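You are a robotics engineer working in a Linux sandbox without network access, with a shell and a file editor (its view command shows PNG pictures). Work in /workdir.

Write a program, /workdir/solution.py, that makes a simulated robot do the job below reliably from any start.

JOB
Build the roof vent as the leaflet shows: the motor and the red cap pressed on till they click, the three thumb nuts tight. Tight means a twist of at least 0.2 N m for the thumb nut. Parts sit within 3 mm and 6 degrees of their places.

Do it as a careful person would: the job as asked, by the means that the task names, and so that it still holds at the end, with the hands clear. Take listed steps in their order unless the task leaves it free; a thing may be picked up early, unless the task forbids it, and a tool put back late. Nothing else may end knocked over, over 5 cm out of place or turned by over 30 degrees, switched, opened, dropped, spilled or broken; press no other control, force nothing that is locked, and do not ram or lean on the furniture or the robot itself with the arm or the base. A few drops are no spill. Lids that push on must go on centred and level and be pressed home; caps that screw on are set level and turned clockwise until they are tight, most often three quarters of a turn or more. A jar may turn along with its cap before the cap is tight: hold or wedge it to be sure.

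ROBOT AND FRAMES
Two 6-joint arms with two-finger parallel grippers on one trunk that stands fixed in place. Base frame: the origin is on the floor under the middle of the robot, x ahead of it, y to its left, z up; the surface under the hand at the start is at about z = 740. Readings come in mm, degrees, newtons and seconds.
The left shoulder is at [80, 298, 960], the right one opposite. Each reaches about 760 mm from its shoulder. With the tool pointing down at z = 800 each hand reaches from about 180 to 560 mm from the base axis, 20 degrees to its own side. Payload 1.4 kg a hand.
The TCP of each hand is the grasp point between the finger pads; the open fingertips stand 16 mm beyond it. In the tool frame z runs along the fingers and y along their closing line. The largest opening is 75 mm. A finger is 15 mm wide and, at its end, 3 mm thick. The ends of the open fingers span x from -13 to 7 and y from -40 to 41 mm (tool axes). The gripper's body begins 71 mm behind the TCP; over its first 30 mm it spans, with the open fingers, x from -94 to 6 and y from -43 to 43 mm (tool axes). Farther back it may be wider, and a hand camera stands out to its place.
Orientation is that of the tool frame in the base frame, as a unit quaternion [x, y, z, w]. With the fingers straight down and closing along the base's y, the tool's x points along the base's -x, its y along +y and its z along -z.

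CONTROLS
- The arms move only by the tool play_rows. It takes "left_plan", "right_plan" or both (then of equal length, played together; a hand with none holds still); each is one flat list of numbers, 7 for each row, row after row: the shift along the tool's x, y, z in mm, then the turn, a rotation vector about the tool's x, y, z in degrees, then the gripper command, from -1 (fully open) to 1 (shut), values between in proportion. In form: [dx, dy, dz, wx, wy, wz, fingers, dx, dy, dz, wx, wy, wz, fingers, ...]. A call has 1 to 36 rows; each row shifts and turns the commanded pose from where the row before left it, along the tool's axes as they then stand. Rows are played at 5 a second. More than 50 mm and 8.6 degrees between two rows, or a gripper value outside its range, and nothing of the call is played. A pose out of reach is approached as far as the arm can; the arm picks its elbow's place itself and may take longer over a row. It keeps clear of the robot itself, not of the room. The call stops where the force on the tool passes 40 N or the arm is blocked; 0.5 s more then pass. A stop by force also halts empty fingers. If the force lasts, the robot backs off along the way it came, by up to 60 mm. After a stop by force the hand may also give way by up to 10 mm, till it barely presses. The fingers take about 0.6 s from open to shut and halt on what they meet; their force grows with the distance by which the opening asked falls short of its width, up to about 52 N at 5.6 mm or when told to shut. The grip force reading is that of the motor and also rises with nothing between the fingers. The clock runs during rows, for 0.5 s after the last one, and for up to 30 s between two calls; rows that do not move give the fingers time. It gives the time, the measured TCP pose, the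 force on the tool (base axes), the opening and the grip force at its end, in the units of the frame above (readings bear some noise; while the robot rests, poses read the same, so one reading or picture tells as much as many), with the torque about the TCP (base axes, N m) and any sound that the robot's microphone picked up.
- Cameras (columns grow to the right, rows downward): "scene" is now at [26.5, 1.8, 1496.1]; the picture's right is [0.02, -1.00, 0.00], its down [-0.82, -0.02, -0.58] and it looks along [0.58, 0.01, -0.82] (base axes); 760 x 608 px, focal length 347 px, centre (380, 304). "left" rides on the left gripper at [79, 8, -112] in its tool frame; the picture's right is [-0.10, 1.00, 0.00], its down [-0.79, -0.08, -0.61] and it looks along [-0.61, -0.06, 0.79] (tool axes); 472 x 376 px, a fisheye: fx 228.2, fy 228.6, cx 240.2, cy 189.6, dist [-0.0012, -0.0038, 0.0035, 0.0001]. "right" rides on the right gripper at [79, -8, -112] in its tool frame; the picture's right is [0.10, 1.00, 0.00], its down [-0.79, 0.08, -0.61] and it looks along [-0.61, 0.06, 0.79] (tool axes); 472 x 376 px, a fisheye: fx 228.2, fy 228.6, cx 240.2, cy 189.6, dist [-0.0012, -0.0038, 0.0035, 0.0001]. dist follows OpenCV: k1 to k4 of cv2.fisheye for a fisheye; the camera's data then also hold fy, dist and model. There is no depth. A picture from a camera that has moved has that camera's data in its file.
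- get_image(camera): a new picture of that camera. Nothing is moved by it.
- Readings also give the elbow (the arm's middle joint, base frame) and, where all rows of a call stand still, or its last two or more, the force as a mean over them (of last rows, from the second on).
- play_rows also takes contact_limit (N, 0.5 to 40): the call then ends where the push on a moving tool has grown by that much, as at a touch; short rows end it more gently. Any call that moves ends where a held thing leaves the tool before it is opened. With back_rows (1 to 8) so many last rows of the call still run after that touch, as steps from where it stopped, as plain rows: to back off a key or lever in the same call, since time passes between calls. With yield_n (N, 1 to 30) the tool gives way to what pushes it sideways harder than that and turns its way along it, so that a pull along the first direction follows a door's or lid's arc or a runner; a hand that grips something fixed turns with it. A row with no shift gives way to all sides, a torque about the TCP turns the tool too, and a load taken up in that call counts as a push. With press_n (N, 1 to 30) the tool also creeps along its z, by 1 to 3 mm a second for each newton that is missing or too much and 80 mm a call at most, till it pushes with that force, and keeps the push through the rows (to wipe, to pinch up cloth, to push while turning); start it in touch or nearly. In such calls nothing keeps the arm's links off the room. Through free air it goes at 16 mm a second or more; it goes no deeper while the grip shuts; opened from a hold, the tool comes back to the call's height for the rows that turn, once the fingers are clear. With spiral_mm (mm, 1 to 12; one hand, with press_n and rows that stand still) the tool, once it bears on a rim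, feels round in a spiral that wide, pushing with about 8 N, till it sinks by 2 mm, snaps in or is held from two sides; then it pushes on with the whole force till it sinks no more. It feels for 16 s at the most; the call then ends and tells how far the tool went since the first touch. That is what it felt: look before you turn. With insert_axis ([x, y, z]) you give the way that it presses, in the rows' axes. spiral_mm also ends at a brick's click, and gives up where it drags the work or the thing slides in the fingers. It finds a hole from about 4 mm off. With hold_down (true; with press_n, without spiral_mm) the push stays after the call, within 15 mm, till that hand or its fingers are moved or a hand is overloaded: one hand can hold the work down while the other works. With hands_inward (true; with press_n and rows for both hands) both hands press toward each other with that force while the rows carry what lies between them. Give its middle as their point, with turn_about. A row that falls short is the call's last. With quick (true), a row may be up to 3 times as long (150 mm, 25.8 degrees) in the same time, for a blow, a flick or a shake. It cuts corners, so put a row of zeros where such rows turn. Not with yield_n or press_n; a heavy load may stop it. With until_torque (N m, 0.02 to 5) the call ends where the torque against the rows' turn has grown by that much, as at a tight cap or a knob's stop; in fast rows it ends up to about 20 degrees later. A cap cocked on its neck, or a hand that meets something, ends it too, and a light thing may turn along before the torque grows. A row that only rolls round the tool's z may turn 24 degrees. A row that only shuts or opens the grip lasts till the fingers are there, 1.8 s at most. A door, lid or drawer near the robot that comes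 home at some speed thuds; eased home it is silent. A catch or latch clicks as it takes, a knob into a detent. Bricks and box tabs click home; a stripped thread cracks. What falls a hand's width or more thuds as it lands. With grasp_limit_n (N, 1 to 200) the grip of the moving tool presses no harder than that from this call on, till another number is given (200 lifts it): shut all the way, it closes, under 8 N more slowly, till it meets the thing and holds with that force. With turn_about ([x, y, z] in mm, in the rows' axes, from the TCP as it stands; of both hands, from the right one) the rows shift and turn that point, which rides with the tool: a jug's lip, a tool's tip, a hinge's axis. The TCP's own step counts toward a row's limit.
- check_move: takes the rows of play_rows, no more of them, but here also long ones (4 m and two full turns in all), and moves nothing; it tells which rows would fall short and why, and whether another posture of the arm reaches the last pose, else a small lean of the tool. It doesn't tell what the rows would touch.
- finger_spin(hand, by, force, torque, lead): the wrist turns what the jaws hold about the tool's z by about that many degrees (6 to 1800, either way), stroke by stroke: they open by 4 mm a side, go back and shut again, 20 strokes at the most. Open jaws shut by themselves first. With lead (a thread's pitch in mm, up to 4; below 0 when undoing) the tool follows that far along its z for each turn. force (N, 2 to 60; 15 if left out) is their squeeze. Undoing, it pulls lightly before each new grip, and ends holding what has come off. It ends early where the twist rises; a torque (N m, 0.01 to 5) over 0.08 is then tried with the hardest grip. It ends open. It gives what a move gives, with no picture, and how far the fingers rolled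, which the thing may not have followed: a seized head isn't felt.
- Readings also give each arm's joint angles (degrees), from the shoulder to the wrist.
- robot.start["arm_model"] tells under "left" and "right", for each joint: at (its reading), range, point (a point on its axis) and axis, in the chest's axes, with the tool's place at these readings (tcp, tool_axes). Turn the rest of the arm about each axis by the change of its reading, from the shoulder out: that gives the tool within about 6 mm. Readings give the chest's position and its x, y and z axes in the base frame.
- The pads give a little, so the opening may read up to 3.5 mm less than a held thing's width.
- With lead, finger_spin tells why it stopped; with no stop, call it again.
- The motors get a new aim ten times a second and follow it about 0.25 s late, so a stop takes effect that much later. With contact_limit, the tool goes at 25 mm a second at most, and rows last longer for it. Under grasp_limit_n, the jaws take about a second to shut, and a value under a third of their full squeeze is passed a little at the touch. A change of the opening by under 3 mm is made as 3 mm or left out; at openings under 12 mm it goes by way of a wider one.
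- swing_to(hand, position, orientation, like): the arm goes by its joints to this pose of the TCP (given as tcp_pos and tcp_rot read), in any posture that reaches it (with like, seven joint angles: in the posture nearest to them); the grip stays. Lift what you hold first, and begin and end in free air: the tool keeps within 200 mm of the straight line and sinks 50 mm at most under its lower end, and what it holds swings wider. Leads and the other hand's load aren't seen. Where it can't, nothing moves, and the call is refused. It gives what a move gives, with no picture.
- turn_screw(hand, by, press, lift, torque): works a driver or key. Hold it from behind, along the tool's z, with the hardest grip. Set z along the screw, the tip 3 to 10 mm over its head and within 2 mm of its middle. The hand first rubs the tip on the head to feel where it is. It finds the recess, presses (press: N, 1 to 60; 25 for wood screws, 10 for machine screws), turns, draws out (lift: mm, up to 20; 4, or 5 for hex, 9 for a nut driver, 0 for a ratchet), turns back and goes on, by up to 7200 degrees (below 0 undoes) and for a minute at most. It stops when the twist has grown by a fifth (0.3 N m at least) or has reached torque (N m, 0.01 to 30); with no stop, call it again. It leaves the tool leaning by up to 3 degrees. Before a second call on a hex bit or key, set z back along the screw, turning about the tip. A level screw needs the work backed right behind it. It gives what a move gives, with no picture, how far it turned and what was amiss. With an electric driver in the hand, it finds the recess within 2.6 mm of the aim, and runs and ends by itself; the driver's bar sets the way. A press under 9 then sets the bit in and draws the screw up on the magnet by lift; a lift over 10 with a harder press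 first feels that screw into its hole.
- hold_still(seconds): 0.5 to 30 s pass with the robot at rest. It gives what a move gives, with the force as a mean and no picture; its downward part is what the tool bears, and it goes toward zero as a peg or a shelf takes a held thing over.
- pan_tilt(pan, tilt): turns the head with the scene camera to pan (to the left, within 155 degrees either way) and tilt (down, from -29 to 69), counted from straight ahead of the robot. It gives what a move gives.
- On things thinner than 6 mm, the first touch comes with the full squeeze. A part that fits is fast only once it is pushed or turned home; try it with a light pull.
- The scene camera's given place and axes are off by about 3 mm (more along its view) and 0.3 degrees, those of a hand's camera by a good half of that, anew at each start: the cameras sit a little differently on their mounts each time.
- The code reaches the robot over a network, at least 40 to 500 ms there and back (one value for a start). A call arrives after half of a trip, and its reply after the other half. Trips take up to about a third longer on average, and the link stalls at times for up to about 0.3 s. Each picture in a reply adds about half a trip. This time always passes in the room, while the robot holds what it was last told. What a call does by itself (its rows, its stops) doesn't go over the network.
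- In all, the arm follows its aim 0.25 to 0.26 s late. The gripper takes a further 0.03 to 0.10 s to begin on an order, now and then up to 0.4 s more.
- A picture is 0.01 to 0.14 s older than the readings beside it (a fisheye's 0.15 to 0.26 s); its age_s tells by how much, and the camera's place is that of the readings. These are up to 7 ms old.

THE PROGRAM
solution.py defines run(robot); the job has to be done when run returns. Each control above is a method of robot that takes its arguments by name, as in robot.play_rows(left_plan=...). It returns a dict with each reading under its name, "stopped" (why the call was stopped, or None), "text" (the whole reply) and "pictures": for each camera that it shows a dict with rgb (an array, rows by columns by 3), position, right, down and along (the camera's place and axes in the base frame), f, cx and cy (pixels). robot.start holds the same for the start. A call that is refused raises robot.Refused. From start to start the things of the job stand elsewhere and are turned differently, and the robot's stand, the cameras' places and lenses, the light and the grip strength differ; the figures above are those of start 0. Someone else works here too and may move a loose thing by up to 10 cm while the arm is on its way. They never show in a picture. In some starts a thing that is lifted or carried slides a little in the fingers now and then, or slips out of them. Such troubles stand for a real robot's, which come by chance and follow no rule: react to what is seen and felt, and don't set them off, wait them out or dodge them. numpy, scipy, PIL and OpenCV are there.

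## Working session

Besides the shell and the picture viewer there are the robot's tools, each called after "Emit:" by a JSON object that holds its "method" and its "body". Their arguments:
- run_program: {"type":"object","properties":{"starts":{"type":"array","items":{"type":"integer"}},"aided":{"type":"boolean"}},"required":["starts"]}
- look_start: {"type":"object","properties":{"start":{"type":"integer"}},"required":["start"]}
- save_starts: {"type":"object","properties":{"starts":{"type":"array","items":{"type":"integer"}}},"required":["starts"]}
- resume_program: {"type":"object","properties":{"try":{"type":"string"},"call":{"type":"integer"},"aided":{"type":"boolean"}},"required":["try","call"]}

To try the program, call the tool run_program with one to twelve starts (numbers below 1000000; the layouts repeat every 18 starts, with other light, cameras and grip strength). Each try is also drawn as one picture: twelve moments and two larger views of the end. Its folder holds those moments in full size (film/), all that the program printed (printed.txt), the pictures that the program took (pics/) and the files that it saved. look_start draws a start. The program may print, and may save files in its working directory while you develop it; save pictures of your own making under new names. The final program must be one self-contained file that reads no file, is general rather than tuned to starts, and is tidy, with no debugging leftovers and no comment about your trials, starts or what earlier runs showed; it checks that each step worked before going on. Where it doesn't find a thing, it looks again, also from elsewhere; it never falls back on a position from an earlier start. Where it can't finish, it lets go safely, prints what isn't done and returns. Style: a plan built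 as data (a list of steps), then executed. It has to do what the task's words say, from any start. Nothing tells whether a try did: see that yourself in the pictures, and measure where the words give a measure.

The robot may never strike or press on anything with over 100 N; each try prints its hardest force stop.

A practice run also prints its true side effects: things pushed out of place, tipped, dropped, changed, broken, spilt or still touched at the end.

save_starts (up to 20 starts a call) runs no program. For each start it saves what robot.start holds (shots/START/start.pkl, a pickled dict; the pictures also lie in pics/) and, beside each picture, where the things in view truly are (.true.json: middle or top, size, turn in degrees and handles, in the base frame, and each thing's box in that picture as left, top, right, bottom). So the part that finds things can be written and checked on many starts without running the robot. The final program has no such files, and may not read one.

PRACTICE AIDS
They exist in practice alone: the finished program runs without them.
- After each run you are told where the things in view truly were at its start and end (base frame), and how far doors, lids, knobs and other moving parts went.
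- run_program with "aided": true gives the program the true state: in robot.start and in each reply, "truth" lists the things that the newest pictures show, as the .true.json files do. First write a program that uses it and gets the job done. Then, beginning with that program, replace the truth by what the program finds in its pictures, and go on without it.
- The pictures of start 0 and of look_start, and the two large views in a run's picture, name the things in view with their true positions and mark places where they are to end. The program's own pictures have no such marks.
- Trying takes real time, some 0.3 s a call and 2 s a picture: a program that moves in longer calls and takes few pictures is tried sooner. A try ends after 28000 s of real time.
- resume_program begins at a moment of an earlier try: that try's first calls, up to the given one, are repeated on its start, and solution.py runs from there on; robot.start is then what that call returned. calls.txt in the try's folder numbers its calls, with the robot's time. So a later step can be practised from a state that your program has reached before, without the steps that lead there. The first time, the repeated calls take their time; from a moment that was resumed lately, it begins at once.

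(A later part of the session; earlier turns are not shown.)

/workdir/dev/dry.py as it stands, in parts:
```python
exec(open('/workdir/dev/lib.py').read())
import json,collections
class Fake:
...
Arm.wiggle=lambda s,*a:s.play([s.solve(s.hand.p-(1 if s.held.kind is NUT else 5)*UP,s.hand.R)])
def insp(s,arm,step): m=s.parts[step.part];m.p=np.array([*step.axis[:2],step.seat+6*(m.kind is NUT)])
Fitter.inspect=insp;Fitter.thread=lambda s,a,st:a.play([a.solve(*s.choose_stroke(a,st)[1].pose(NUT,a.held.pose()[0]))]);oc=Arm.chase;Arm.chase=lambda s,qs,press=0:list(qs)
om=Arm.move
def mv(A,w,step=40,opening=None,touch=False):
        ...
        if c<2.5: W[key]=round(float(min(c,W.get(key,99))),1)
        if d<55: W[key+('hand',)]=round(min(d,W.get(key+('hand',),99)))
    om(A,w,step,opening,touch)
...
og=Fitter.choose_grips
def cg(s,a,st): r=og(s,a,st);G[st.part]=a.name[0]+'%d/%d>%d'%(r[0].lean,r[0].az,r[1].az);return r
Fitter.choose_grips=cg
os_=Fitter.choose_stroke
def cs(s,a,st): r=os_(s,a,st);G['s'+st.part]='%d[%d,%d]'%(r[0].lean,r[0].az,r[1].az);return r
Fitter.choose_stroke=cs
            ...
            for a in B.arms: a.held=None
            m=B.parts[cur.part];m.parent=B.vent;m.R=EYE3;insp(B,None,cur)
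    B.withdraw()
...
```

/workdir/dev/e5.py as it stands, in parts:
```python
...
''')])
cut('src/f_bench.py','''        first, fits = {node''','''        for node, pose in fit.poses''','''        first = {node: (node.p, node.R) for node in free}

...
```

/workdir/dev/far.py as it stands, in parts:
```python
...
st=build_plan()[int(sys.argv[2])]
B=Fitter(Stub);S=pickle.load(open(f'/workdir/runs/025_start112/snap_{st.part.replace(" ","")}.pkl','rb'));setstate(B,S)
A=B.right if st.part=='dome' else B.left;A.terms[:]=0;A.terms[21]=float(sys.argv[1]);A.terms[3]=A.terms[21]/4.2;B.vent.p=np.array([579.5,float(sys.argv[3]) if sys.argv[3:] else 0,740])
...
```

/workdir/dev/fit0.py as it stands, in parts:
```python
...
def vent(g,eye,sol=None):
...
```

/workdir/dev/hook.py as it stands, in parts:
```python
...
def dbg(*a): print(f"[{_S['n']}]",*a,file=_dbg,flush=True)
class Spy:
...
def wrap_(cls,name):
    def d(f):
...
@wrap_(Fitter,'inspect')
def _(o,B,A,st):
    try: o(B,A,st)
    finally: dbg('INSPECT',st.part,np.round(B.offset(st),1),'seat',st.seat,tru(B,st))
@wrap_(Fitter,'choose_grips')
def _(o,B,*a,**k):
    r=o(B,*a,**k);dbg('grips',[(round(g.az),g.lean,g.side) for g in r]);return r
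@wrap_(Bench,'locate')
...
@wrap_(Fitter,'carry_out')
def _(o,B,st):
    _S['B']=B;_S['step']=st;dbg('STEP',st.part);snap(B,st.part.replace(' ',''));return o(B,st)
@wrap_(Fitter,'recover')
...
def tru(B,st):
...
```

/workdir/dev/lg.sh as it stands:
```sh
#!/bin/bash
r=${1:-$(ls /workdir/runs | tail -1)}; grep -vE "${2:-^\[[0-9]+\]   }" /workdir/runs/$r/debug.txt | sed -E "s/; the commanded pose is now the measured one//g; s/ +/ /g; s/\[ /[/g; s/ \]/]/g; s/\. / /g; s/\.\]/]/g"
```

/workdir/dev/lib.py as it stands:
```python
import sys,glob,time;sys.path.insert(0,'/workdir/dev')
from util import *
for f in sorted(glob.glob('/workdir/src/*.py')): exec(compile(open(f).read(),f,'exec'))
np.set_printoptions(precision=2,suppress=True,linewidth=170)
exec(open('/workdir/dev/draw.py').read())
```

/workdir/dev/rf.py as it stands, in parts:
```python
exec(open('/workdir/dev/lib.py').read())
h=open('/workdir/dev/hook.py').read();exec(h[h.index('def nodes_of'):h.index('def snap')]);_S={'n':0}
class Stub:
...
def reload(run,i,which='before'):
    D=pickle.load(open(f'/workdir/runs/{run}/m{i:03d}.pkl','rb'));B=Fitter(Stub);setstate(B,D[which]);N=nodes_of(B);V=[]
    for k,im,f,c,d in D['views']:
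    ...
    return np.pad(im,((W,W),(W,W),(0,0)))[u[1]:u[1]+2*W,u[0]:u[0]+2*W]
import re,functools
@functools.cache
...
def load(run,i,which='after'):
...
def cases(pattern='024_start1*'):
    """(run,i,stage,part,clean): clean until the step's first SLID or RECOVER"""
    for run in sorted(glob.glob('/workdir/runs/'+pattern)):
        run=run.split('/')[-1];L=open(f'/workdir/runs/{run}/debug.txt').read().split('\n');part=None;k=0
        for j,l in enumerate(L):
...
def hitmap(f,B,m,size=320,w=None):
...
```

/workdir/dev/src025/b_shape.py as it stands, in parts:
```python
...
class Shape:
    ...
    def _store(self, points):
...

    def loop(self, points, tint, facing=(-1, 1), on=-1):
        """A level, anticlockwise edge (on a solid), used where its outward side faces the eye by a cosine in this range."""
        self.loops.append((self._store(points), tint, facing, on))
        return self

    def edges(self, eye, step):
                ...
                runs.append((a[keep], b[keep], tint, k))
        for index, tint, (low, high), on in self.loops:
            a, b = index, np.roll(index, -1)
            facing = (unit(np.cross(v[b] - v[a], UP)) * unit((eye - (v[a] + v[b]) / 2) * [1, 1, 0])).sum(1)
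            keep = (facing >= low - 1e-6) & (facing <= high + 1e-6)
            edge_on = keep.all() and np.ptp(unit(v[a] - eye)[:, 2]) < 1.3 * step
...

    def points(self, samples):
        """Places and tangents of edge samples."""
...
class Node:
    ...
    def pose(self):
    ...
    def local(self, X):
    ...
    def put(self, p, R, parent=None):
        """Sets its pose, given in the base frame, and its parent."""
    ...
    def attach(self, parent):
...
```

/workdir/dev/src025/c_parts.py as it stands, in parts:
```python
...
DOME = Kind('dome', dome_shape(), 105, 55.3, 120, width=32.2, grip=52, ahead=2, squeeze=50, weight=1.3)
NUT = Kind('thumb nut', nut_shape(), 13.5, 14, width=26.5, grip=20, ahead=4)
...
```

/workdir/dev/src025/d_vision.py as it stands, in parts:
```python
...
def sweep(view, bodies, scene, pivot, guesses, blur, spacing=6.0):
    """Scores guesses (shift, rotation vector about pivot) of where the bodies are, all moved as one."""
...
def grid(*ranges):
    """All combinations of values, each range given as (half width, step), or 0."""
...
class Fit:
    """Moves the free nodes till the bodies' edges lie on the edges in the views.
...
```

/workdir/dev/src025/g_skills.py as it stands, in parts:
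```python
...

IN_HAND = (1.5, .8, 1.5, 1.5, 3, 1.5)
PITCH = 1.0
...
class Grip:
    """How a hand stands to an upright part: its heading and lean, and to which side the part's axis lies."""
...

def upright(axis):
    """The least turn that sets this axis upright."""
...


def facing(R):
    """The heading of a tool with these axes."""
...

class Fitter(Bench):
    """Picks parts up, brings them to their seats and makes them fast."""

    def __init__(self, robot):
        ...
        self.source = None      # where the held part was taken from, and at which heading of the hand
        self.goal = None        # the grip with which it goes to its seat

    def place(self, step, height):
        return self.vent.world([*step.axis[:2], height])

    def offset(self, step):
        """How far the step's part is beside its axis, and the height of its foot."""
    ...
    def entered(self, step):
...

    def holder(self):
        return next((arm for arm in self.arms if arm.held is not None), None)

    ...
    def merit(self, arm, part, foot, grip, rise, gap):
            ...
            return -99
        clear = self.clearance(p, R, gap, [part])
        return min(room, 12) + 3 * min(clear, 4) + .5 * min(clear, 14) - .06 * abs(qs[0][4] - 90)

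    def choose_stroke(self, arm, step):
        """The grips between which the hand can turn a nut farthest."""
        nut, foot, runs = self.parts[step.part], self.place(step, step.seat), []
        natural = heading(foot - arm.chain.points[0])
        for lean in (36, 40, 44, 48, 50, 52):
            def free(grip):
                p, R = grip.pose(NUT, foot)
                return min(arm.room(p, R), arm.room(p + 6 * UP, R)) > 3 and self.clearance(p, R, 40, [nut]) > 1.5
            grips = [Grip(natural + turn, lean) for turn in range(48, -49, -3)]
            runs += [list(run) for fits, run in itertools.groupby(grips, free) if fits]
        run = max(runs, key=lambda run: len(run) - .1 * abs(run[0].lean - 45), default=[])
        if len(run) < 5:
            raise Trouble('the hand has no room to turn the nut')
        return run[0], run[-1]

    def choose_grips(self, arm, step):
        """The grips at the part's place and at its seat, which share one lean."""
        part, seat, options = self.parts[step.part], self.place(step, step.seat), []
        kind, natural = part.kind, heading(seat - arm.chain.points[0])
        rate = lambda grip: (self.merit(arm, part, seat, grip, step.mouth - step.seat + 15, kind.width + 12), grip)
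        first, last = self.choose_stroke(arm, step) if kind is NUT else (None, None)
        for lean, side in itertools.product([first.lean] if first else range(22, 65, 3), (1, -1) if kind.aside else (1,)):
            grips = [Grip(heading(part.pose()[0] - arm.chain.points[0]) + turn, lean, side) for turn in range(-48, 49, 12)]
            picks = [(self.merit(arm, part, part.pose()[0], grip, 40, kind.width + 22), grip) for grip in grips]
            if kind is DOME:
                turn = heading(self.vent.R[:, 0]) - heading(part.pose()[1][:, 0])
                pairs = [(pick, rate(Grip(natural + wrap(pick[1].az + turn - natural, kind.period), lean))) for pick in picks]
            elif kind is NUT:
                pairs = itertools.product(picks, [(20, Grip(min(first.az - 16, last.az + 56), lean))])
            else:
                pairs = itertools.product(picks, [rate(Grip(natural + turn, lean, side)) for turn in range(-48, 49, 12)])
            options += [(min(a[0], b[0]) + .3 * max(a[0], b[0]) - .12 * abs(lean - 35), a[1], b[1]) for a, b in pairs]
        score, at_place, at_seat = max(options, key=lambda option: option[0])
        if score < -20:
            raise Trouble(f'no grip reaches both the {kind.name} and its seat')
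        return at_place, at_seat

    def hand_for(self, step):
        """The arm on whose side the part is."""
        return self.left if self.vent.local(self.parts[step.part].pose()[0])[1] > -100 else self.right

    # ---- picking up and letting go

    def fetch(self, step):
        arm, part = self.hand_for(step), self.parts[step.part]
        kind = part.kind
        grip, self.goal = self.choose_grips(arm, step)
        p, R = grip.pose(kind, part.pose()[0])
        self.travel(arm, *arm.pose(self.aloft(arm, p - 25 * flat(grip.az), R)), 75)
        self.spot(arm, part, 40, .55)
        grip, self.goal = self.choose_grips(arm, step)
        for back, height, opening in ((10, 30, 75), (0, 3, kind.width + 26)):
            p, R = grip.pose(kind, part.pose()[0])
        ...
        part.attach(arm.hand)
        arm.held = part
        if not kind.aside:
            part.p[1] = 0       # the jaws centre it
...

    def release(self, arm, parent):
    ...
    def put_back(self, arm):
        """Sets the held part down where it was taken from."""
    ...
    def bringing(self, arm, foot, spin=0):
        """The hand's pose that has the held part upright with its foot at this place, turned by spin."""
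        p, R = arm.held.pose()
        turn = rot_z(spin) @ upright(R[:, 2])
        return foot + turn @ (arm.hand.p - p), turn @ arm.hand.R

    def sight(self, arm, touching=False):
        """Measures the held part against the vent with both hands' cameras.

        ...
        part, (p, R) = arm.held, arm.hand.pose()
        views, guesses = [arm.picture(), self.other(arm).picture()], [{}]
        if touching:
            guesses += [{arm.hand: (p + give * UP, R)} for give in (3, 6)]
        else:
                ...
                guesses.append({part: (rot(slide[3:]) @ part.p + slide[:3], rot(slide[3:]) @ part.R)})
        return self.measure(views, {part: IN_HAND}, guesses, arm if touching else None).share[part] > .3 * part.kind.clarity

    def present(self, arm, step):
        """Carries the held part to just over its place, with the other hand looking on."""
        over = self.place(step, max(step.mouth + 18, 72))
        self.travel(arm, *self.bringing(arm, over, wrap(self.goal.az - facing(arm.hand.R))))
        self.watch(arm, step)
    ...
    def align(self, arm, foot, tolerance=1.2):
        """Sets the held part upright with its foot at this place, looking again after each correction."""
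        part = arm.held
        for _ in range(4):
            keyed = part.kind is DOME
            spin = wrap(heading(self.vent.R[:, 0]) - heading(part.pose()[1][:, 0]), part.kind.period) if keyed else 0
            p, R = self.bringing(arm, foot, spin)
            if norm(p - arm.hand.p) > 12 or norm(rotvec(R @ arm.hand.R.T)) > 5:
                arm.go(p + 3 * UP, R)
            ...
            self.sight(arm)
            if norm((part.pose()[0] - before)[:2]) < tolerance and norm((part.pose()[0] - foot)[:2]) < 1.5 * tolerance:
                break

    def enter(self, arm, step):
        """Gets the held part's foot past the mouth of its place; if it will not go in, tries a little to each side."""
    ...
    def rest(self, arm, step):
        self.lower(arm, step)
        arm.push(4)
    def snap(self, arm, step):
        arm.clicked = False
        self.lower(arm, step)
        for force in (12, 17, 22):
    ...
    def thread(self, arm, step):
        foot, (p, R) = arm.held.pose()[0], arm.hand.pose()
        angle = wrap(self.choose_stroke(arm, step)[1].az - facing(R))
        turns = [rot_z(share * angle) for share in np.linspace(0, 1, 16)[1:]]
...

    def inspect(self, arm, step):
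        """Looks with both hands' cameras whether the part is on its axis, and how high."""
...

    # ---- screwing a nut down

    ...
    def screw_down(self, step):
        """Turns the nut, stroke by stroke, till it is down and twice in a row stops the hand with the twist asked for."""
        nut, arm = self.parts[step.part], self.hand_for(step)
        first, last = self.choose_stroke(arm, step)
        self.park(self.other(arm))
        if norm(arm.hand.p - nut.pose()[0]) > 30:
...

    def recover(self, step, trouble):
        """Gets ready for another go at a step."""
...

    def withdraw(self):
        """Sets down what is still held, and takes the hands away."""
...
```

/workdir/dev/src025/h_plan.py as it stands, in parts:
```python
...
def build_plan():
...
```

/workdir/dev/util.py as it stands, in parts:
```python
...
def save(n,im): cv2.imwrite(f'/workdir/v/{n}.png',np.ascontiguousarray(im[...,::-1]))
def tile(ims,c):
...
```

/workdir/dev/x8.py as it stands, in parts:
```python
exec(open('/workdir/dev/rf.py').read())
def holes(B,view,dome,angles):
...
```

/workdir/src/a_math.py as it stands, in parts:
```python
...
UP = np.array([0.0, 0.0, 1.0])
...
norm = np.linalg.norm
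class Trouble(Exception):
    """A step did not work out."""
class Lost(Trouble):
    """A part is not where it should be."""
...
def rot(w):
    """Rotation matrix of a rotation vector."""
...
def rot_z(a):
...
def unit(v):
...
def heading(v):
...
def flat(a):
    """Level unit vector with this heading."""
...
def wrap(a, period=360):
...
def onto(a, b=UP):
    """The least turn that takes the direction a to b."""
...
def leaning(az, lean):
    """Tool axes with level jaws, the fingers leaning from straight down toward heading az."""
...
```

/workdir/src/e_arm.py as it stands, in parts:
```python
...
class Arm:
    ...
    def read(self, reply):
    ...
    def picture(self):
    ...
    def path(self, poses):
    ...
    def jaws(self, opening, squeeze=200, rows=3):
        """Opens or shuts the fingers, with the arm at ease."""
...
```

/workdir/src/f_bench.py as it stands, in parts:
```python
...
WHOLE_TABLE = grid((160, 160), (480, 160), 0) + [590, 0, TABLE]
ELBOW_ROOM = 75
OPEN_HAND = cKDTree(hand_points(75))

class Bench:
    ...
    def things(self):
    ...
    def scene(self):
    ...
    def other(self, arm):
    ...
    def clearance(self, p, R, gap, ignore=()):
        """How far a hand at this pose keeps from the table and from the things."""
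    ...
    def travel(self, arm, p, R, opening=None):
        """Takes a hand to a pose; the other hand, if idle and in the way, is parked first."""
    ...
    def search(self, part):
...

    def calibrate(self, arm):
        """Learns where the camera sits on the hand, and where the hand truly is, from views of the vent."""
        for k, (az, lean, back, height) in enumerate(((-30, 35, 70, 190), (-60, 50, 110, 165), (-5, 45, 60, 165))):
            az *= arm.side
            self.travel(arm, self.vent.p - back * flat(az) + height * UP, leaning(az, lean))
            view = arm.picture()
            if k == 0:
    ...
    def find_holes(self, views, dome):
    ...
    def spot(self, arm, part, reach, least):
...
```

```bash
cd /workdir; cat > dev/e6.py <<'E'
import sys;sys.path.insert(0,'/workdir/dev');from sub import *
G='src/g_skills.py'
sub('src/b_shape.py',[("facing = (unit(np.cross","cosine = (unit(np.cross"),("keep = (facing >= low - 1e-6) & (facing <= high + 1e-6)","keep = (cosine >= low - 1e-6) & (cosine <= high + 1e-6)"),
("for index, tint, (low, high), on in self.loops","for index, tint, (low, high), on in self.loops"),("def loop(self, points, tint, facing=(-1, 1), on=-1)","def loop(self, points, tint, cosines=(-1, 1), on=-1)"),("(self._store(points), tint, facing, on)","(self._store(points), tint, cosines, on)")])
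cut(G,'def upright(axis)','class Fitter','')
sub(G,[("IN_HAND = (1.5, .8, 1.5, 1.5, 3, 1.5)","IN_HAND = (1.5, .8, 1.5, 1, 1, 1)"),
('''        self.goal = None        # the grip with which it goes to its seat
''','''        self.goal = None        # the grip with which it goes to its seat
        self.gripped_axis = UP  # its axis as the jaws took it, in the tool's axes
        self.brought = False    # whether the present step's part has been at the vent
'''),
('''    def holder(self):''','''    def is_set(self, step):
        """Whether the part was let go at the vent and last seen home; for a nut, on its stud."""
        aside, height = self.offset(step)
        if self.parts[step.part].parent is not self.vent or aside > 4:
            return False
        if step.fastening == 'snap' and not any(arm.clicked for arm in self.arms):
            return False
        return height < (step.mouth + 1 if step.fastening == 'thread' else step.seat + 3.5)

    def holder(self):'''),
('''        clear = self.clearance(p, R, gap, [part])
        return min(room, 12) + 3 * min(clear, 4) + .5 * min(clear, 14) - .06 * abs(qs[0][4] - 90)
''','''        clear, stretched = self.clearance(p, R, gap, [part]), max(65 - min(q[2] for q in qs), 0)
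        return min(room, 12) + 3 * min(clear, 4) + .5 * min(clear, 14) - .3 * stretched - .06 * abs(qs[0][4] - 90)
''')])
cut(G,'    def choose_stroke','    # ---- picking up','''    def choose_stroke(self, arm, step):
        """The best stroke for turning a nut: its merit, and the grips at which it begins and ends."""
        nut, foot, strokes = self.parts[step.part], self.place(step, step.seat), [(-99, None, None)]
        natural = heading(foot - arm.chain.points[0])

        def ease(grip):
            p, R = grip.pose(NUT, foot)
            room = min(arm.room(p, R), arm.room(p + 6 * UP, R), 12)
            return room / 6 if room > 3 and self.clearance(p, R, 40, [nut]) > 1.5 else 0

        for lean in (36, 40, 44, 48, 50, 52, 53, 54, 56, 58):
            grips = [Grip(natural + turn, lean) for turn in range(48, -49, -3)]
            for fits, run in itertools.groupby(zip(map(ease, grips), grips), lambda rated: rated[0] > 0):
                eases, run = zip(*run)
                if fits and len(run) > 6:
                    strokes.append((sum(eases) - .2 * abs(lean - 45), run[0], run[-1]))
        return max(strokes, key=lambda stroke: stroke[0])

    def choose_grips(self, arm, step):
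        """The best pair of grips with one lean: its merit, the grip at the part's place and that at its seat."""
        part, seat, options = self.parts[step.part], self.place(step, step.seat), [(-99, None, None)]
        kind, natural, leans = part.kind, heading(seat - arm.chain.points[0]), range(22, 65, 3)
        rate = lambda grip: (self.merit(arm, part, seat, grip, step.mouth - step.seat + 15, kind.width + 12), grip)
        if kind is NUT:
            stroke, first, last = self.choose_stroke(arm, step)
            leans = [first.lean] if first else []
        for lean, side in itertools.product(leans, (1, -1) if kind.aside else (1,)):
            grips = [Grip(heading(part.pose()[0] - arm.chain.points[0]) + turn, lean, side) for turn in range(-48, 49, 12)]
            picks = [(self.merit(arm, part, part.pose()[0], grip, 40, kind.width + 22), grip) for grip in grips]
            if kind is DOME:
                turn = self.misturn(part)
                pairs = [(pick, rate(Grip(natural + wrap(pick[1].az + turn - natural, STUD_SPACING), lean))) for pick in picks]
            elif kind is NUT:
                pairs = itertools.product(picks, [(min(stroke, 30), Grip(min(first.az - 16, last.az + 56), lean))])
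            else:
                pairs = itertools.product(picks, [rate(Grip(natural + turn, lean, side)) for turn in range(-48, 49, 12)])
            options += [(min(a[0], b[0]) + .3 * max(a[0], b[0]) - .12 * abs(lean - 35), a[1], b[1]) for a, b in pairs]
        return max(options, key=lambda option: option[0])

    def best(self, choose, step, arms):
        """The arm with the best choice, and that choice; the first of the arms is taken unless it is clearly worse."""
        merit, *choice = choose(arms[0], step)
        arm = arms[0]
        if merit < 25 and len(arms) > 1:
            rival, *its_choice = choose(arms[1], step)
            if rival > merit + 8:
                arm, merit, choice = arms[1], rival, its_choice
        if merit < -20:
            raise Trouble(f'no hand reaches both the {self.parts[step.part].kind.name} and its seat')
        return arm, *choice

    def misturn(self, dome):
        """How far the dome has to turn for its holes to meet the studs."""
        return wrap(heading(self.vent.R[:, 0]) - heading(dome.pose()[1][:, 0]), STUD_SPACING)

''')
sub(G,[('''        arm, part = self.hand_for(step), self.parts[step.part]
        kind = part.kind
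        grip, self.goal = self.choose_grips(arm, step)
''','''        part = self.parts[step.part]
        kind, on_left = part.kind, self.vent.local(part.pose()[0])[1] > -100
        arm, grip, self.goal = self.best(self.choose_grips, step, self.arms if on_left else self.arms[::-1])
'''),
('''        self.spot(arm, part, 40, .55)
        grip, self.goal = self.choose_grips(arm, step)
''','''        self.spot(arm, part, 40, .55)
        arm, grip, self.goal = self.best(self.choose_grips, step, [arm])
'''),
('''        arm.held = part
''','''        arm.held, self.gripped_axis, self.brought = part, part.R[:, 2], False
'''),
("turn = rot_z(spin) @ upright(R[:, 2])","turn = rot_z(spin) @ onto(R[:, 2])"),
('''        views, guesses = [arm.picture(), self.other(arm).picture()], [{}]
''','''        views, guesses = [arm.picture(), self.other(arm).picture()], [{}]
        part.R = onto(part.R[:, 2], self.gripped_axis) @ part.R
'''),
('''        return self.measure(views, {part: IN_HAND}, guesses, arm if touching else None).share[part] > .3 * part.kind.clarity
''','''        shown = self.measure(views, {part: IN_HAND}, guesses, arm if touching else None).share[part] > .3 * part.kind.clarity
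        if shown and not touching:
            if norm(np.cross(part.R[:, 2], self.gripped_axis)) > np.radians(4):
                self.gripped_axis = part.R[:, 2]
            if part.kind is DOME:
                self.find_holes(views, part)
        return shown
'''),
('''        over = self.place(step, max(step.mouth + 18, 72))
''','''        over, self.brought = self.place(step, max(step.mouth + 18, 72)), True
'''),
('''        part = arm.held
        for _ in range(4):
            keyed = part.kind is DOME
            spin = wrap(heading(self.vent.R[:, 0]) - heading(part.pose()[1][:, 0]), part.kind.period) if keyed else 0
            p, R = self.bringing(arm, foot, spin)
''','''        part, keyed = arm.held, arm.held.kind is DOME
        for _ in range(4):
            p, R = self.bringing(arm, foot, self.misturn(part) if keyed else 0)
'''),
('''            if norm((part.pose()[0] - before)[:2]) < tolerance and norm((part.pose()[0] - foot)[:2]) < 1.5 * tolerance:
                break
''','''            moved, off = (norm((part.pose()[0] - place)[:2]) for place in (before, foot))
            if moved < tolerance and off < 1.5 * tolerance and not (keyed and abs(self.misturn(part)) > 1.2):
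                break
'''),
('''        arm.clicked = False
        self.lower''','''        self.lower'''),
("angle = wrap(self.choose_stroke(arm, step)[1].az - facing(R))","angle = wrap(self.best(self.choose_stroke, step, [arm])[2].az - facing(R))")])
cut(G,'    def inspect','    # ---- screwing','''    def inspect(self, step):
        """Looks with both hands' cameras whether the part is on its axis, and how high; tells whether it shows there."""
        part, views = self.parts[step.part], [arm.picture() for arm in self.arms]
        height = step.mouth - 2.5 if step.fastening == 'thread' else step.seat + .5
        part.attach(self.vent)
        part.p, part.R = np.array([*step.axis[:2], height]), onto(part.R[:, 2]) @ part.R
        span = (step.mouth - step.seat) / 2
        moves = grid(0, 0, (span + 3, 1.5), 0, 0, (part.kind.period / 2, 4)) + (step.seat + span - height) * np.eye(6)[2]
        best = moves[sum(sweep(view, [part], self.scene(), part.pose()[0], moves, 1.3, 5) for view in views).argmax()]
        fit = self.measure(views, {part: (1, 1, 1.5, 1.5, 1.5, 2)}, [{}, {part: (part.p + best[:3], rot(best[3:]) @ part.R)}])
        return fit.share[part] > .35 * part.kind.clarity and self.offset(step)[0] < 4

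    def install(self, step):
        arm = self.holder() or self.fetch(step)
        if not self.entered(step):
            self.present(arm, step)
            self.enter(arm, step)
        getattr(self, step.fastening)(arm, step)
        self.release(arm, self.vent)
        if not self.inspect(step):
            raise Lost(f'the {self.parts[step.part].kind.name} does not show at its seat')
        if not self.is_set(step):
            raise Trouble(f'the {self.parts[step.part].kind.name} is not home')

''')
sub(G,[('''        nut, arm = self.parts[step.part], self.hand_for(step)
        first, last = self.choose_stroke(arm, step)
''','''        nut = self.parts[step.part]
        arm, first, last = self.best(self.choose_stroke, step, sorted(self.arms, key=lambda arm: norm(arm.hand.p - nut.pose()[0])))
''')])
cut(G,'    def recover','    def withdraw','''    def recover(self, step, trouble, again):
        """Gets ready for another go at a step. A part that keeps giving trouble in the fingers is set down, to be taken anew."""
        arm = self.holder()
        if arm is not None:
            if again:
                self.put_back(arm)
            return
        for arm in self.arms:
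            if arm.gap < 60:
                arm.jaws(min(arm.gap + 12, 75))
        if self.brought:
            for arm in sorted(self.arms, key=lambda arm: norm(arm.hand.p - self.vent.p)):
                self.overlook(arm, *VIEWPOINTS[1])
            if self.inspect(step):
                return
        if self.brought or isinstance(trouble, Lost):
            self.search(self.parts[step.part])

    def carry_out(self, step):
        """Does a step; after a mishap it sets things right and tries again, a few times."""
        mishap = None
        self.brought = self.left.clicked = self.right.clicked = False
        for attempt in range(6):
            try:
                if mishap:
                    print(f'{step.part}: {mishap}; trying again')
                    self.recover(step, mishap, attempt % 2 == 0)
                if not self.is_set(step):
                    self.install(step)
                if step.fastening == 'thread':
                    self.screw_down(step)
                return
            except (Trouble, self.robot.Refused) as trouble:
                mishap = trouble
        raise mishap

''')
sub('src/f_bench.py',[('''ELBOW_ROOM = 75
''','''VIEWPOINTS = (-30, 35, 70, 190), (-60, 50, 110, 165), (-5, 45, 60, 165)    # of the vent: heading, lean, distance, height
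ELBOW_ROOM = 75
'''),
('''    def calibrate(self, arm):''','''    def overlook(self, arm, az, lean, distance, height):
        """Takes a hand to a viewpoint of the vent; the right hand's is the mirror image of the left one's."""
        self.travel(arm, self.vent.p - distance * flat(az * arm.side) + height * UP, leaning(az * arm.side, lean))

    def calibrate(self, arm):'''),
('''        for k, (az, lean, back, height) in enumerate(((-30, 35, 70, 190), (-60, 50, 110, 165), (-5, 45, 60, 165))):
            az *= arm.side
            self.travel(arm, self.vent.p - back * flat(az) + height * UP, leaning(az, lean))
''','''        for k, viewpoint in enumerate(VIEWPOINTS):
            self.overlook(arm, *viewpoint)
''')])
sub('dev/hook.py',[('''def _(o,B,A,st):
    try: o(B,A,st)
    finally: dbg('INSPECT',st.part,np.round(B.offset(st),1),'seat',st.seat,tru(B,st))''','''def _(o,B,st):
    r=o(B,st);dbg('INSPECT',st.part,r,np.round(B.offset(st),1),'seat',st.seat,tru(B,st));return r'''),
('''@wrap_(Fitter,'choose_grips')
def _(o,B,*a,**k):
    r=o(B,*a,**k);dbg('grips',[(round(g.az),g.lean,g.side) for g in r]);return r''','''for nme in ('choose_grips','choose_stroke'):
    @wrap_(Fitter,nme)
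    def _(o,B,A,*a,nme=nme,**k):
        r=o(B,A,*a,**k);dbg(nme[7:],A.name[0],round(r[0]),[(round(g.az),g.lean,g.side) for g in r[1:] if g]);return r
@wrap_(Bench,'find_holes')
def _(o,B,v,m):
    y=heading(m.pose()[1][:,0]);r=o(B,v,m);dbg('  holes',r,round(wrap(heading(m.pose()[1][:,0])-y),1));return r''')])
E
python dev/e6.py; python - <<'E'
import sys;sys.path.insert(0,'/workdir/dev');from sub import *
sub('/workdir/dev/dry.py',[("def insp(s,arm,step): m=s.parts[step.part];m.p=np.array([*step.axis[:2],step.seat+6*(m.kind is NUT)])","def insp(s,step): m=s.parts[step.part];m.p=np.array([*step.axis[:2],step.seat+6*(m.kind is NUT)]);return True"),
("s.choose_stroke(a,st)[1].pose","s.choose_stroke(a,st)[2].pose"),("insp(B,None,cur)","insp(B,cur)"),
("G[st.part]=a.name[0]+'%d/%d>%d'%(r[0].lean,r[0].az,r[1].az);return r","G[st.part]=a.name[0]+'%d/%d>%d(%d)'%(r[1].lean,r[1].az,r[2].az,r[0]) if r[1] else '-';return r"),
("G['s'+st.part]='%d[%d,%d]'%(r[0].lean,r[0].az,r[1].az);return r","G['s'+st.part]=a.name[0]+'%d[%d,%d](%d)'%(r[1].lean,r[1].az,r[2].az,r[0]) if r[1] else '-';return r"),
("    T={}\n","    T={}\n    for a,s in zip(B.arms,os.environ.get('SH','0,0').split(',')): a.terms[21]=float(s);a.terms[3]=float(s)/4.2;a.read(robot.r)\n"),
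("import json,collections","import json,collections,os"),
("        if d<55:","        if q[2]<38: W[key+('elbow',)]=round(min(q[2],W.get(key+('elbow',),99)))\n        if d<55:")])
E
python dev/dry.py 0 6; SH=-28,0 python dev/dry.py 6
```

```text
0 rows 1906 sleeve 0 slide=-1.3; sleeve 0 release=-1.6; sleeve 1 fetch=0.2; sleeve 2 slide=2.4; sleeve 2 release=-1.3; mor:l40/6>-41(36) whl:l40/-46>-29(36) cap:l55/5>-29(31) scn:l49/9>-41(37) sl0:l64/-1>-26(13) sl1:l40/4>-61(32) sl2:l49/0>-37(16) doe:r46/19>22(38) sn0:l53[-2,-50](28) nu0:l53/-16>-18(33) sn1:l48[22,-73](65) nu1:l48/-9>-17(33) sn2:l52[10,-79](60) nu2:l52/-2>-23(33)
no truth parts board
6 rows 1883 sleeve 0 slide=0.0; sleeve 0 release=0.1; sleeve 1 fetch=2.0; sleeve 2 slide=0.2; sleeve 2 release=-1.3; mor:l40/4>-41(36) whl:l43/-20>-29(37) cap:l55/3>-29(31) scn:l46/18>-29(38) sl0:l61/-4>-26(13) sl1:l40/2>-61(33) sl2:l49/-3>-37(15) doe:r46/2>25(38) sn0:l53[-2,-50](28) nu0:l53/-19>-18(33) sn1:l48[22,-73](65) nu1:l48/-11>-17(33) sn2:l50[10,-85](64) nu2:l50/-4>-29(33)
no truth parts board
6 rows 1887 wheel fetch=0.6; sleeve 0 slide=-0.2; sleeve 0 release=-0.4; sleeve 1 fetch=-0.3; sleeve 2 slide=0.1; sleeve 2 release=-1.3; nut 0 park hand=52; nut 0 screw_down=2.2; mor:l49/4>-5(32) whl:l46/-20>-29(35) cap:l55/3>-29(31) scn:l52/18>-29(37) sl0:l64/-4>-26(9) sl1:l43/2>-61(31) sl2:l52/-3>-37(15) doe:r46/2>25(38) sn0:r53[50,2](28) nu0:r53/52>34(33) sn1:l48[22,-73](65) nu1:l48/-11>-17(33) sn2:l54[10,-76](57) nu2:l54/-4>-20(33)
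```

```bash
cd /workdir; cat > dev/x9.py <<'E'
exec(open('/workdir/dev/rf.py').read())
for run in sys.argv[1:]:
    run='025_start'+run;B0=Fitter(Stub);keep={a.name:[a.terms.copy(),a.covariance.copy(),None] for a in B0.arms};out=[]
    for i in range(1,19):
        if not os.path.exists(f'runs/{run}/m{i:03d}.pkl'): break
        B,V,F=load(run,i,'before');A1=load(run,i,'after')[0];arms=[a for a in B.arms if any(v.node is a.camera for v in V)]
        for a in arms:
            t,c,q=keep[a.name];k=np.ones(27)
            if q is not None: k[15:21]=np.exp(-abs(q-a.q)/4-.02)
            old=a.hand.pose();a.terms=t*k;a.covariance=c*np.outer(k,k)+np.diag((1-k**2)*a.SPREAD**2);a.hand.put(*a.pose(a.q))
            if i in(1,4):
                for blur, reach, step in ((3.5, 8, 1), (2, 1.5, .5)):
                    eye, axes = a.camera.pose();g = grid(0, 0, 0, (reach, step), (reach, step), (min(reach, 6), 2 * step));g[:, 3:] = g[:, 3:] @ axes.T
                    turn = rot(-g[sweep(V[0], B.things(), B.scene(), eye, g, blur, 9).argmax(), 3:]);a.hand.put(eye + turn @ (a.hand.p - eye), turn @ a.hand.R)
            a.b4=a.hand.p.copy();a.old=old[0]
        f=B.measure(V,F,reaches=(8,6,4,3,2,1.5,1.5) if i<7 else (6,4,2.5,1.5,1.5))
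        for a in arms:
            keep[a.name]=[a.terms,a.covariance,a.q];out.append(f'{i}{a.name[0]} {norm(a.hand.p-a.b4):.1f}({norm(a.hand.p-a.old):.1f}) {f.share[B.vent]:.2f}')
    print(run[-3:],' | '.join(out),keep['left'][0][[1,2,3,4,5,21,22,23]].round(1),flush=True)
E
sed -i 's/^import re,functools/import re,functools,os/' dev/rf.py; python dev/x9.py 114 117 119 & python dev/x9.py 115 121 122; wait
```

```text
115 1r 5.9(5.9) 0.97 | 2r 2.6(3.3) 0.91 | 3r 1.3(1.2) 0.94 | 4l 5.6(5.6) 0.95 | 5l 1.3(0.9) 0.94 | 6l 1.2(0.9) 0.95 | 7l 3.8(4.6) 1.00 | 8l 0.5(0.9) 0.00 | 9l 0.5(0.8) 0.00 | 10l 1.4(1.3) 0.92 | 10r 2.6(1.4) 0.92 | 11l 1.6(1.6) 0.84 | 11r 0.1(0.1) 0.84 | 12l 0.4(0.3) 0.86 | 12r 0.1(0.1) 0.86 | 13l 1.9(1.9) 0.88 | 13r 0.0(0.1) 0.88 | 14l 1.0(0.5) 0.83 | 14r 0.1(0.1) 0.83 | 15l 1.4(1.6) 0.95 | 16l 1.0(1.1) 0.79 | 17l 0.8(0.9) 0.86 | 18l 0.4(0.2) 0.91 | 18r 0.7(0.7) 0.91 [-0.5  0.2  0.6  1.  -0.8  9.8 -0.7 -1. ]
114 1r 10.2(10.2) 0.93 | 2r 3.1(2.6) 0.91 | 3r 1.4(1.3) 0.93 | 4l 13.0(13.0) 0.92 | 5l 2.3(3.5) 0.91 | 6l 1.3(2.2) 0.95 | 7l 5.2(2.8) 0.85 | 8l 1.8(1.7) 0.74 | 9l 0.8(1.1) 0.89 | 10l 6.8(7.7) 0.89 | 10r 1.9(2.4) 0.89 [  1.7  -1.   -7.9  -0.1   4.2 -36.8   0.2   9.2]
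121 1r 6.0(6.0) 0.93 | 2r 3.9(4.0) 0.93 | 3r 1.8(2.3) 0.93 | 4l 2.0(2.0) 0.94 | 5l 2.1(2.0) 0.95 | 6l 1.5(1.5) 0.95 | 7l 2.1(2.2) 0.95 | 8l 1.4(1.4) 0.82 | 9l 0.4(0.5) 0.83 | 10l 2.0(2.0) 0.90 | 10r 1.0(1.3) 0.90 | 11l 1.0(0.9) 0.88 | 11r 0.2(0.2) 0.88 | 12l 0.5(0.5) 0.89 | 12r 0.1(0.3) 0.89 | 13l 1.3(1.3) 0.90 | 13r 0.1(0.1) 0.90 | 14l 0.8(0.3) 0.87 | 14r 0.1(0.2) 0.87 | 15l 1.5(1.6) 0.92 | 16l 0.6(0.7) 0.71 | 17l 0.5(0.6) 0.91 | 18l 0.9(0.9) 0.93 | 18r 1.6(1.9) 0.93 [-0.6  0.   1.1 -0.3 -1.3  2.9  0.5 -1.9]
117 1r 11.2(12.3) 0.90 | 2r 1.9(5.2) 0.93 | 3r 0.9(1.0) 0.90 | 4l 11.0(11.0) 0.93 | 5l 1.2(3.0) 0.95 | 6l 1.8(2.4) 0.92 | 7l 3.7(7.8) 0.93 | 8l 0.5(0.4) 0.86 | 9l 0.3(0.4) 0.84 | 10l 1.6(1.9) 0.88 | 10r 0.7(1.4) 0.88 | 11l 0.9(0.9) 0.89 | 11r 0.2(0.4) 0.89 | 12l 1.9(1.8) 0.92 | 12r 0.0(0.2) 0.92 | 13l 1.6(1.0) 0.88 | 13r 0.2(0.3) 0.88 | 14l 1.6(1.7) 0.92 | 15l 0.7(0.7) 0.81 | 16l 0.9(0.8) 0.90 | 17l 1.2(1.3) 0.89 | 17r 1.2(1.0) 0.89 | 18l 0.6(0.6) 0.88 | 18r 0.1(0.2) 0.88 [-0.4  0.3  4.6  1.1  0.3 25.3 -1.7 -4.6]
119 1r 6.2(6.2) 0.90 | 2r 1.8(3.3) 0.89 | 3r 1.1(1.6) 0.91 | 4l 8.8(8.8) 0.95 | 5l 1.5(1.9) 0.92 | 6l 1.4(1.7) 0.91 | 7l 2.7(4.3) 0.67 | 8l 0.7(2.4) 0.00 | 9l 0.6(2.0) 0.00 | 10l 1.9(1.7) 0.89 | 10r 4.7(3.4) 0.89 | 11l 1.4(1.4) 0.84 | 11r 0.2(0.3) 0.84 | 12l 0.4(0.4) 0.84 | 12r 0.2(0.3) 0.84 | 13l 1.6(1.6) 0.87 | 13r 0.3(0.4) 0.87 | 14l 1.8(1.2) 0.82 | 14r 0.3(0.3) 0.82 | 15l 2.0(1.7) 0.90 | 16l 0.7(0.4) 0.76 | 17l 0.3(0.5) 0.91 | 18l 0.9(0.8) 0.89 | 18r 1.6(1.7) 0.89 [-0.4  0.4  3.3 -1.5 -0.8 18.9  3.9 -1.9]
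122 1r 4.1(4.1) 0.93 | 2r 1.7(1.2) 0.91 | 3r 1.7(1.7) 0.92 | 4l 6.0(6.0) 0.97 | 5l 2.3(2.5) 0.86 | 6l 0.9(0.8) 0.91 | 7l 2.5(2.6) 0.81 | 8l 0.4(0.5) 0.93 | 9l 0.6(0.5) 0.97 | 10l 0.3(0.4) 0.88 | 10r 3.8(4.4) 0.88 | 11l 0.9(1.0) 0.85 | 11r 0.1(0.3) 0.85 | 12l 1.8(1.8) 0.86 | 12r 0.1(0.2) 0.86 | 13l 1.0(0.7) 0.85 | 13r 0.1(0.2) 0.85 | 14l 1.0(0.8) 1.00 | 15l 0.6(0.8) 0.98 | 16l 0.3(0.5) 0.96 | 17l 0.4(0.4) 0.89 | 17r 0.6(0.8) 0.89 | 18l 0.5(0.4) 0.87 | 18r 0.2(0.2) 0.87 [-0.7 -0.3 -0.5  2.1  0.8 -3.1 -3.1 -1.6]
```

```bash
cd /workdir; cat > dev/x10.py <<'E'
exec(open('/workdir/dev/rf.py').read())
import collections
plan={s.part:s for s in build_plan()};ax={};T=collections.defaultdict(list)
for run,i,stage,part,clean in cases('025_*'):
    if stage!='sight' or part.split()[0] not in sys.argv[1:]: continue
    txt=open(f'/workdir/runs/{run}/debug.txt').read();pre=txt[:txt.index(f'] M{i} ')].rsplit(' STEP ',1)[1];post=txt[txt.index(f'] M{i} '):]
    if 'RECOVER' in pre: continue
    B,V,F=reload(run,i,'before');m=B.parts[part];st=plan[part];B.gripped_axis=ax.setdefault((run,part),m.R[:,2])
    for v in V:
        for A in B.arms:
            if A.camera is v.node: A.picture=lambda v=v:v
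    A=B.holder();p0=m.p.copy();touch='wiggle' in pre.split('\n')[-2];ok=B.sight(A,touching=touch)
    tr=re.search(r'TRUE \[(.*?)\] y\S+ t(\S+)',post);old=reload(run,i,'after')[0].parts[part]
    tilt=lambda m:np.degrees(np.arccos(m.pose()[1][2,2]))
    T[part.split()[0]].append((tilt(m)-float(tr[2]),tilt(old)-float(tr[2])))
    if not ok or norm(m.p-p0)>3 or 'SLID' in post.split('\n')[1] or abs(tilt(m)-float(tr[2]))>2: print(run[-3:],i,part,touch,ok,(m.p-p0).round(1),'old',(old.p-p0).round(1),'tilt %.1f old %.1f'%(tilt(m),tilt(old)),tr[0])
for k,a in T.items(): print(k,len(a),np.sqrt(np.mean(np.square(a),0)))
E
python dev/x10.py nut motor dome > /tmp/o1 & python dev/x10.py sleeve cap > /tmp/o2; wait; cat /tmp/o1 /tmp/o2 | cut -c1-170
```

```text
112 122 nut 1 True True [0.8 0.  0.8] old [-0.2  0.   0.8] tilt 2.9 old 4.6 TRUE [540.  67. 123.] y-97 t0
114 10 motor False True [-0.1  0.   0.3] old [ 0.5  0.2 -3.5] tilt 0.6 old 3.0 TRUE [571.   9. 108.] y-89 t1
116 75 dome False True [-12.6  -0.2  -8.9] old [-12.6  -0.2  -8.8] tilt 1.4 old 1.3 TRUE [583.   1. 131.] y-111 t1
116 76 dome False True [13.2 -0.3  7.5] old [13.2 -0.3  7.4] tilt 0.8 old 0.6 TRUE [587.   6. 127.] y-110 t1
119 75 nut 0 False True [ 0.2  0.  -0.2] old [-0.4  0.  -0. ] tilt 4.3 old 2.2 TRUE [655.   2. 126.] y-116 t0
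119 76 nut 0 False True [-0.7  0.   0.6] old [-1.8  0.2  0.8] tilt 3.9 old 4.1 TRUE [656.   0. 128.] y-117 t1
119 77 nut 0 False True [ 0.5 -0.3  0.8] old [-0.3 -0.3  0.8] tilt 3.1 old 4.7 TRUE [656.   1. 127.] y-118 t1
119 78 nut 0 False True [ 0.5 -0.1  1. ] old [-0.2 -0.2  0.4] tilt 3.2 old 5.6 TRUE [656.   0. 125.] y-119 t0
119 79 nut 0 True True [0.6 0.2 0.3] old [-0.3 -0.1  0.4] tilt 3.4 old 6.0 TRUE [656.   0. 123.] y-119 t0
121 68 dome False True [-0.6  0.1  0.8] old [-0.6 -0.   0.7] tilt 3.6 old 3.5 TRUE [575.  99. 129.] y-79 t0
122 73 nut 0 False True [0.6 0.4 1.6] old [-0.3  0.1  1.3] tilt 0.9 old 5.6 TRUE [656.   0. 130.] y-103 t3
motor 42 [0.74 0.83]
dome 109 [0.53 0.57]
nut 17 [2.07 3.47]
115 26 cap False True [-1.1  0.  -0.4] old [-1.   0.  -0.4] tilt 0.5 old 0.6 TRUE [580.   2. 124.] y-148 t3
115 27 cap False True [-0.5 -0.   0.7] old [-0.5 -0.   0.7] tilt 0.4 old 0.7 TRUE [582.   0. 110.] y-148 t3
115 28 cap False True [ 0.  -0.   0.1] old [-0.2 -0.   0.2] tilt 0.5 old 1.1 TRUE [581.   0. 110.] y-148 t3
115 41 sleeve 0 False True [ 0.6  0.6 -0.7] old [ 0.6  0.6 -0.6] tilt 0.4 old 0.3 TRUE [656.   2. 157.] y-115 t4
115 42 sleeve 0 False True [-0.3 -0.   0.1] old [-0.2  0.  -0.1] tilt 1.0 old 2.5 TRUE [658.  -1. 145.] y-115 t4
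115 43 sleeve 0 True True [-1.6 -0.5  2.9] old [-1.1 -0.4  2. ] tilt 2.7 old 5.3 TRUE [655.   0. 122.] y-123 t1
116 46 sleeve 0 False True [-0.8 -0.2  1. ] old [-0.7 -0.2  1. ] tilt 3.1 old 3.4 TRUE [659.  -1. 145.] y-112 t1
116 63 sleeve 2 True True [-1.4 -0.2  1.1] old [-1.9 -0.3  1.3] tilt 1.4 old 2.0 TRUE [540. -65. 134.] y-141 t4
118 57 sleeve 2 False True [ 0.1 -0.1 -0.2] old [ 0.9 -0.1  1.6] tilt 6.1 old 3.1 TRUE [542. -67. 140.] y-147 t4
122 44 sleeve 0 True True [-0.5  0.5  1.2] old [-0.8  0.4  1.6] tilt 4.6 old 3.2 TRUE [655.   0. 122.] y-111 t1
122 60 sleeve 2 True True [-1.  -0.3  1.1] old [-0.9 -0.2  1. ] tilt 3.1 old 4.9 TRUE [540. -67. 127.] y-123 t1
cap 45 [0.77 0.93]
sleeve 108 [0.93 1.24]
```

```bash
cd /workdir; dev/lg.sh 025_start115 | sed -n '/STEP cap/,/STEP screen/p;/STEP sleeve 0/,/STEP sleeve 1/p' | cut -c1-200; python - <<'E'
exec(open('/workdir/dev/rf.py').read())
ims=[]
for run,i,name in (('025_start115',41,'sleeve 0'),('025_start115',26,'cap'),('025_start116',75,'dome')):
    B,V,F=reload(run,i,'after');m=B.parts[name]
    f=Fit(V,[m],B.scene(),{m:(.01,)*6},(1.5,));ims+=hitmap(f,B,m,480)
save('a',tile(ims,4))
E
```

```text
[91] STEP cap
[91] SNAP cap t 161.3
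[91] grips [(5, 55, 1), (-30, 55, 1)]
[93] M23 l[0.4 -0.9 0.7][-0.3 -0.2 -0.1] cap[-0.1 0.1 0][-0 -0 0] 1.00/16 parts board[0.6 0.4 0][0 0 -0.2] 1.00/61 vent 0.91/190 g2
[93] grips [(5, 55, 1), (-30, 55, 1)]
[95] M24 l[0.1 -0.3 -0.8][-0.2 -0.1 -0] cap[-0.1 -0.6 -0.3][0.1 0 0] 1.00/25 parts board[-0.9 0.1 0][0 0 0.3] 0.79/106 vent 0.75/92 g2
[97] M25 l[1.5 0.1 0.4][0 -0.2 -0] cap[0.1 -0.3 -0.3][0.1 0.1 -0] 0.82/28 parts board[-0.5 0.2 0][0 0 -0] 0.77/88 vent 0.39/123 g2
[99] jaws (0, 40, 7) gap 17.6 grip 37.6 F [1 0 1]
[104] M26 l[-0.1 0.8 -1][0.5 -0.1 -0.1] r[0.2 -0.7 -0.3][-0.1 0.1 -0.1] cap[-1 0 -0.4][0 0.2 -0] 0.88/26 vent 0.91/865 g1
[104] sight foot [-0.3 2.8 114.5] ax [0.01 -0.01] F [0 1 0] gap 17.6 TRUE [580 2 124] y-148 t3 f114
[104] present foot [-0.3 2.8 114.5] ax [0.01 -0.01] F [0 1 0] gap 17.6 
[108] M27 l[0.4 1.2 -0.1][0.2 -0 0] r[0 -0 0][0 0 -0] cap[-0.5 -0 0.7][0 -0.7 -0.1] 0.88/26 vent 0.90/884 g1
[108] sight foot [1.9 0.5 100.8] ax [-0.01 0.01] F [1 -1 0] gap 17.6 TRUE [582 0 110] y-148 t3 f101
[111] M28 l[-0.2 -0.3 -0.1][0 0 0] r[0 -0 0.1][0 -0 0] cap[-0.2 -0 0.2][-0 -0.5 0.1] 0.85/26 vent 0.90/886 g1
[111] sight foot [1.2 -0.2 100.4] ax [-0.01 0.02] F [2 -1 -1] gap 17.6 TRUE [581 0 110] y-148 t3 f100
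[111] align foot [1.2 -0.2 100.4] ax [-0.01 0.02] F [2 -1 -1] gap 17.6 
[112] dip[5.9] foot [0.4 0.2 96.3] ax [-0 0.01] F [1 -2 1] gap 17.6 
[113] wiggle[] foot [-2.3 0.3 86.7] ax [0.01 0.01] F [3 -1 1] gap 17.6 
[115] M29 l[0.7 0.1 1.2][-0.1 -0.1 0.1] r[-0 -0 -0.1][-0 0 -0] cap[-0 -0 0.2][-0 0.1 0.1] 0.75/24 vent 0.89/880 g3
[115] sight foot [-1.4 0.3 87.8] ax [0.01 0] F [3 -1 1] gap 17.6 TRUE [578 0 97] y-148 t2 f88
[116] lower foot [-0.9 -1 88.3] ax [0 0.01] F [0 0 0] gap 17.6 
[117] !! play_rows None ['heard: snap']
[117] push[12] foot [-0.3 -1.4 86] ax [0 0.01] F [-2 2 4] gap 17.6 
[118] jaws (30,) gap 30.6 grip 0.1 F [1 -1 0]
[121] M30 l[0 0.6 -0.4][0.1 0 0] r[0 0.1 0.2][0 -0 0] cap[0.3 -0.3 0.2][-0 -0.5 0.1] 0.96/49 vent 0.93/816 g2
[121] INSPECT cap [0.4 86.2] seat 85.5 TRUE [579 0 95] y-147 t0 f86
[121] STEP screen
[149] STEP sleeve 0
[149] SNAP sleeve0 t 256.2
[149] grips [(-21, 61, 1), (-14, 61, 1)]
[151] M38 l[-1.1 -0.5 -0.5][0.1 0.1 -0.3] sleeve 0[-0.4 -0.2 -0][0.1 -0.2 0] 0.77/13 parts board[-1.7 0.8 0][0 0 -1.2] 1.00/11 vent 0.94/203 g2
[151] grips [(-21, 61, 1), (-14, 61, 1)]
[153] M39 l[-0.6 0.4 -0.8][0.1 0.1 0] sleeve 0[0.3 -0.2 -0.1][0.1 0.2 0] 0.93/60 parts board[1.4 -0.9 0][0 0 1.3] 0.93/69 vent 0.82/171 g2
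[155] M40 l[0.3 0.4 0][0.1 -0 0.1] sleeve 0[0.3 -0.1 0.1][0 0.1 -0] 0.95/58 parts board[-0.6 0.5 0][0 0 0.3] 0.67/72 vent 0.76/67 g2
[157] jaws (0, 40, 7) gap 13.0 grip 33.6 F [0 0 0]
[163] M41 l[1.4 1.3 -0.8][-0 -0.2 0.4] r[-0 -0.6 -0.1][0 0.1 -0.1] sleeve 0[0.6 0.6 -0.6][-0.2 -0.6 0.3] 0.94/71 vent 0.91/320 g1
[163] sight foot [-1.5 2.2 130.8] ax [-0 -0] F [-3 1 0] gap 13.0 TRUE [656 2 157] y-115 t4 f131
[163] present foot [-1.5 2.2 130.8] ax [-0 -0] F [-3 1 0] gap 13.0 
[166] M42 l[0.4 -0.1 0][-0.1 -0.1 -0] r[-0.1 0.1 0][0 -0 0.1] sleeve 0[-0.2 0 -0.1][-0.1 2.5 0.2] 0.87/67 vent 0.91/323 g1
[166] sight foot [0.9 -0.4 118.7] ax [0.04 -0.01] F [-2 2 -1] gap 13.0 TRUE [658 -1 145] y-115 t4 f119
[166] align foot [0.9 -0.4 118.7] ax [0.04 -0.01] F [-2 2 -1] gap 13.0 
[167] dip[4.9] foot [0.9 0.7 114.4] ax [0.05 -0.01] F [-1 2 0] gap 13.0 
[168] wiggle[] foot [-4.6 2.9 95.5] ax [0.08 -0.02] F [3 -1 1] gap 12.3 
[170] M43 l[0.2 -0.9 1][-0.1 -0.2 0.1] r[0.1 -0 -0.1][-0 -0 -0] sleeve 0[-1.1 -0.4 2][0.1 0.7 -0.3] 0.85/53 vent 0.89/313 g3
[170] sight foot [-2.1 0.9 96.2] ax [0.09 -0.02] F [3 -1 1] gap 12.3 TRUE [655 0 122] y-123 t1 f97
[171] slide foot [-1.8 1.7 63.8] ax [0.09 -0.02] F [3 -2 1] gap 12.3 
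[172] jaws (25.4,) gap 25.3 grip 0.2 F [2 0 0]
[175] M44 l[-0.3 -2.2 -0.4][-0.2 -0.2 -0.2] r[-0 -0.1 0][-0 0 -0] sleeve 0[0.2 -0.2 -0][0.3 -0 0] 1.00/35 vent 0.88/304 g2
[175] INSPECT sleeve 0 [0.3 55.5] seat 55 TRUE [656 0 81] y-123 t0 f56
[175] STEP sleeve 1
```

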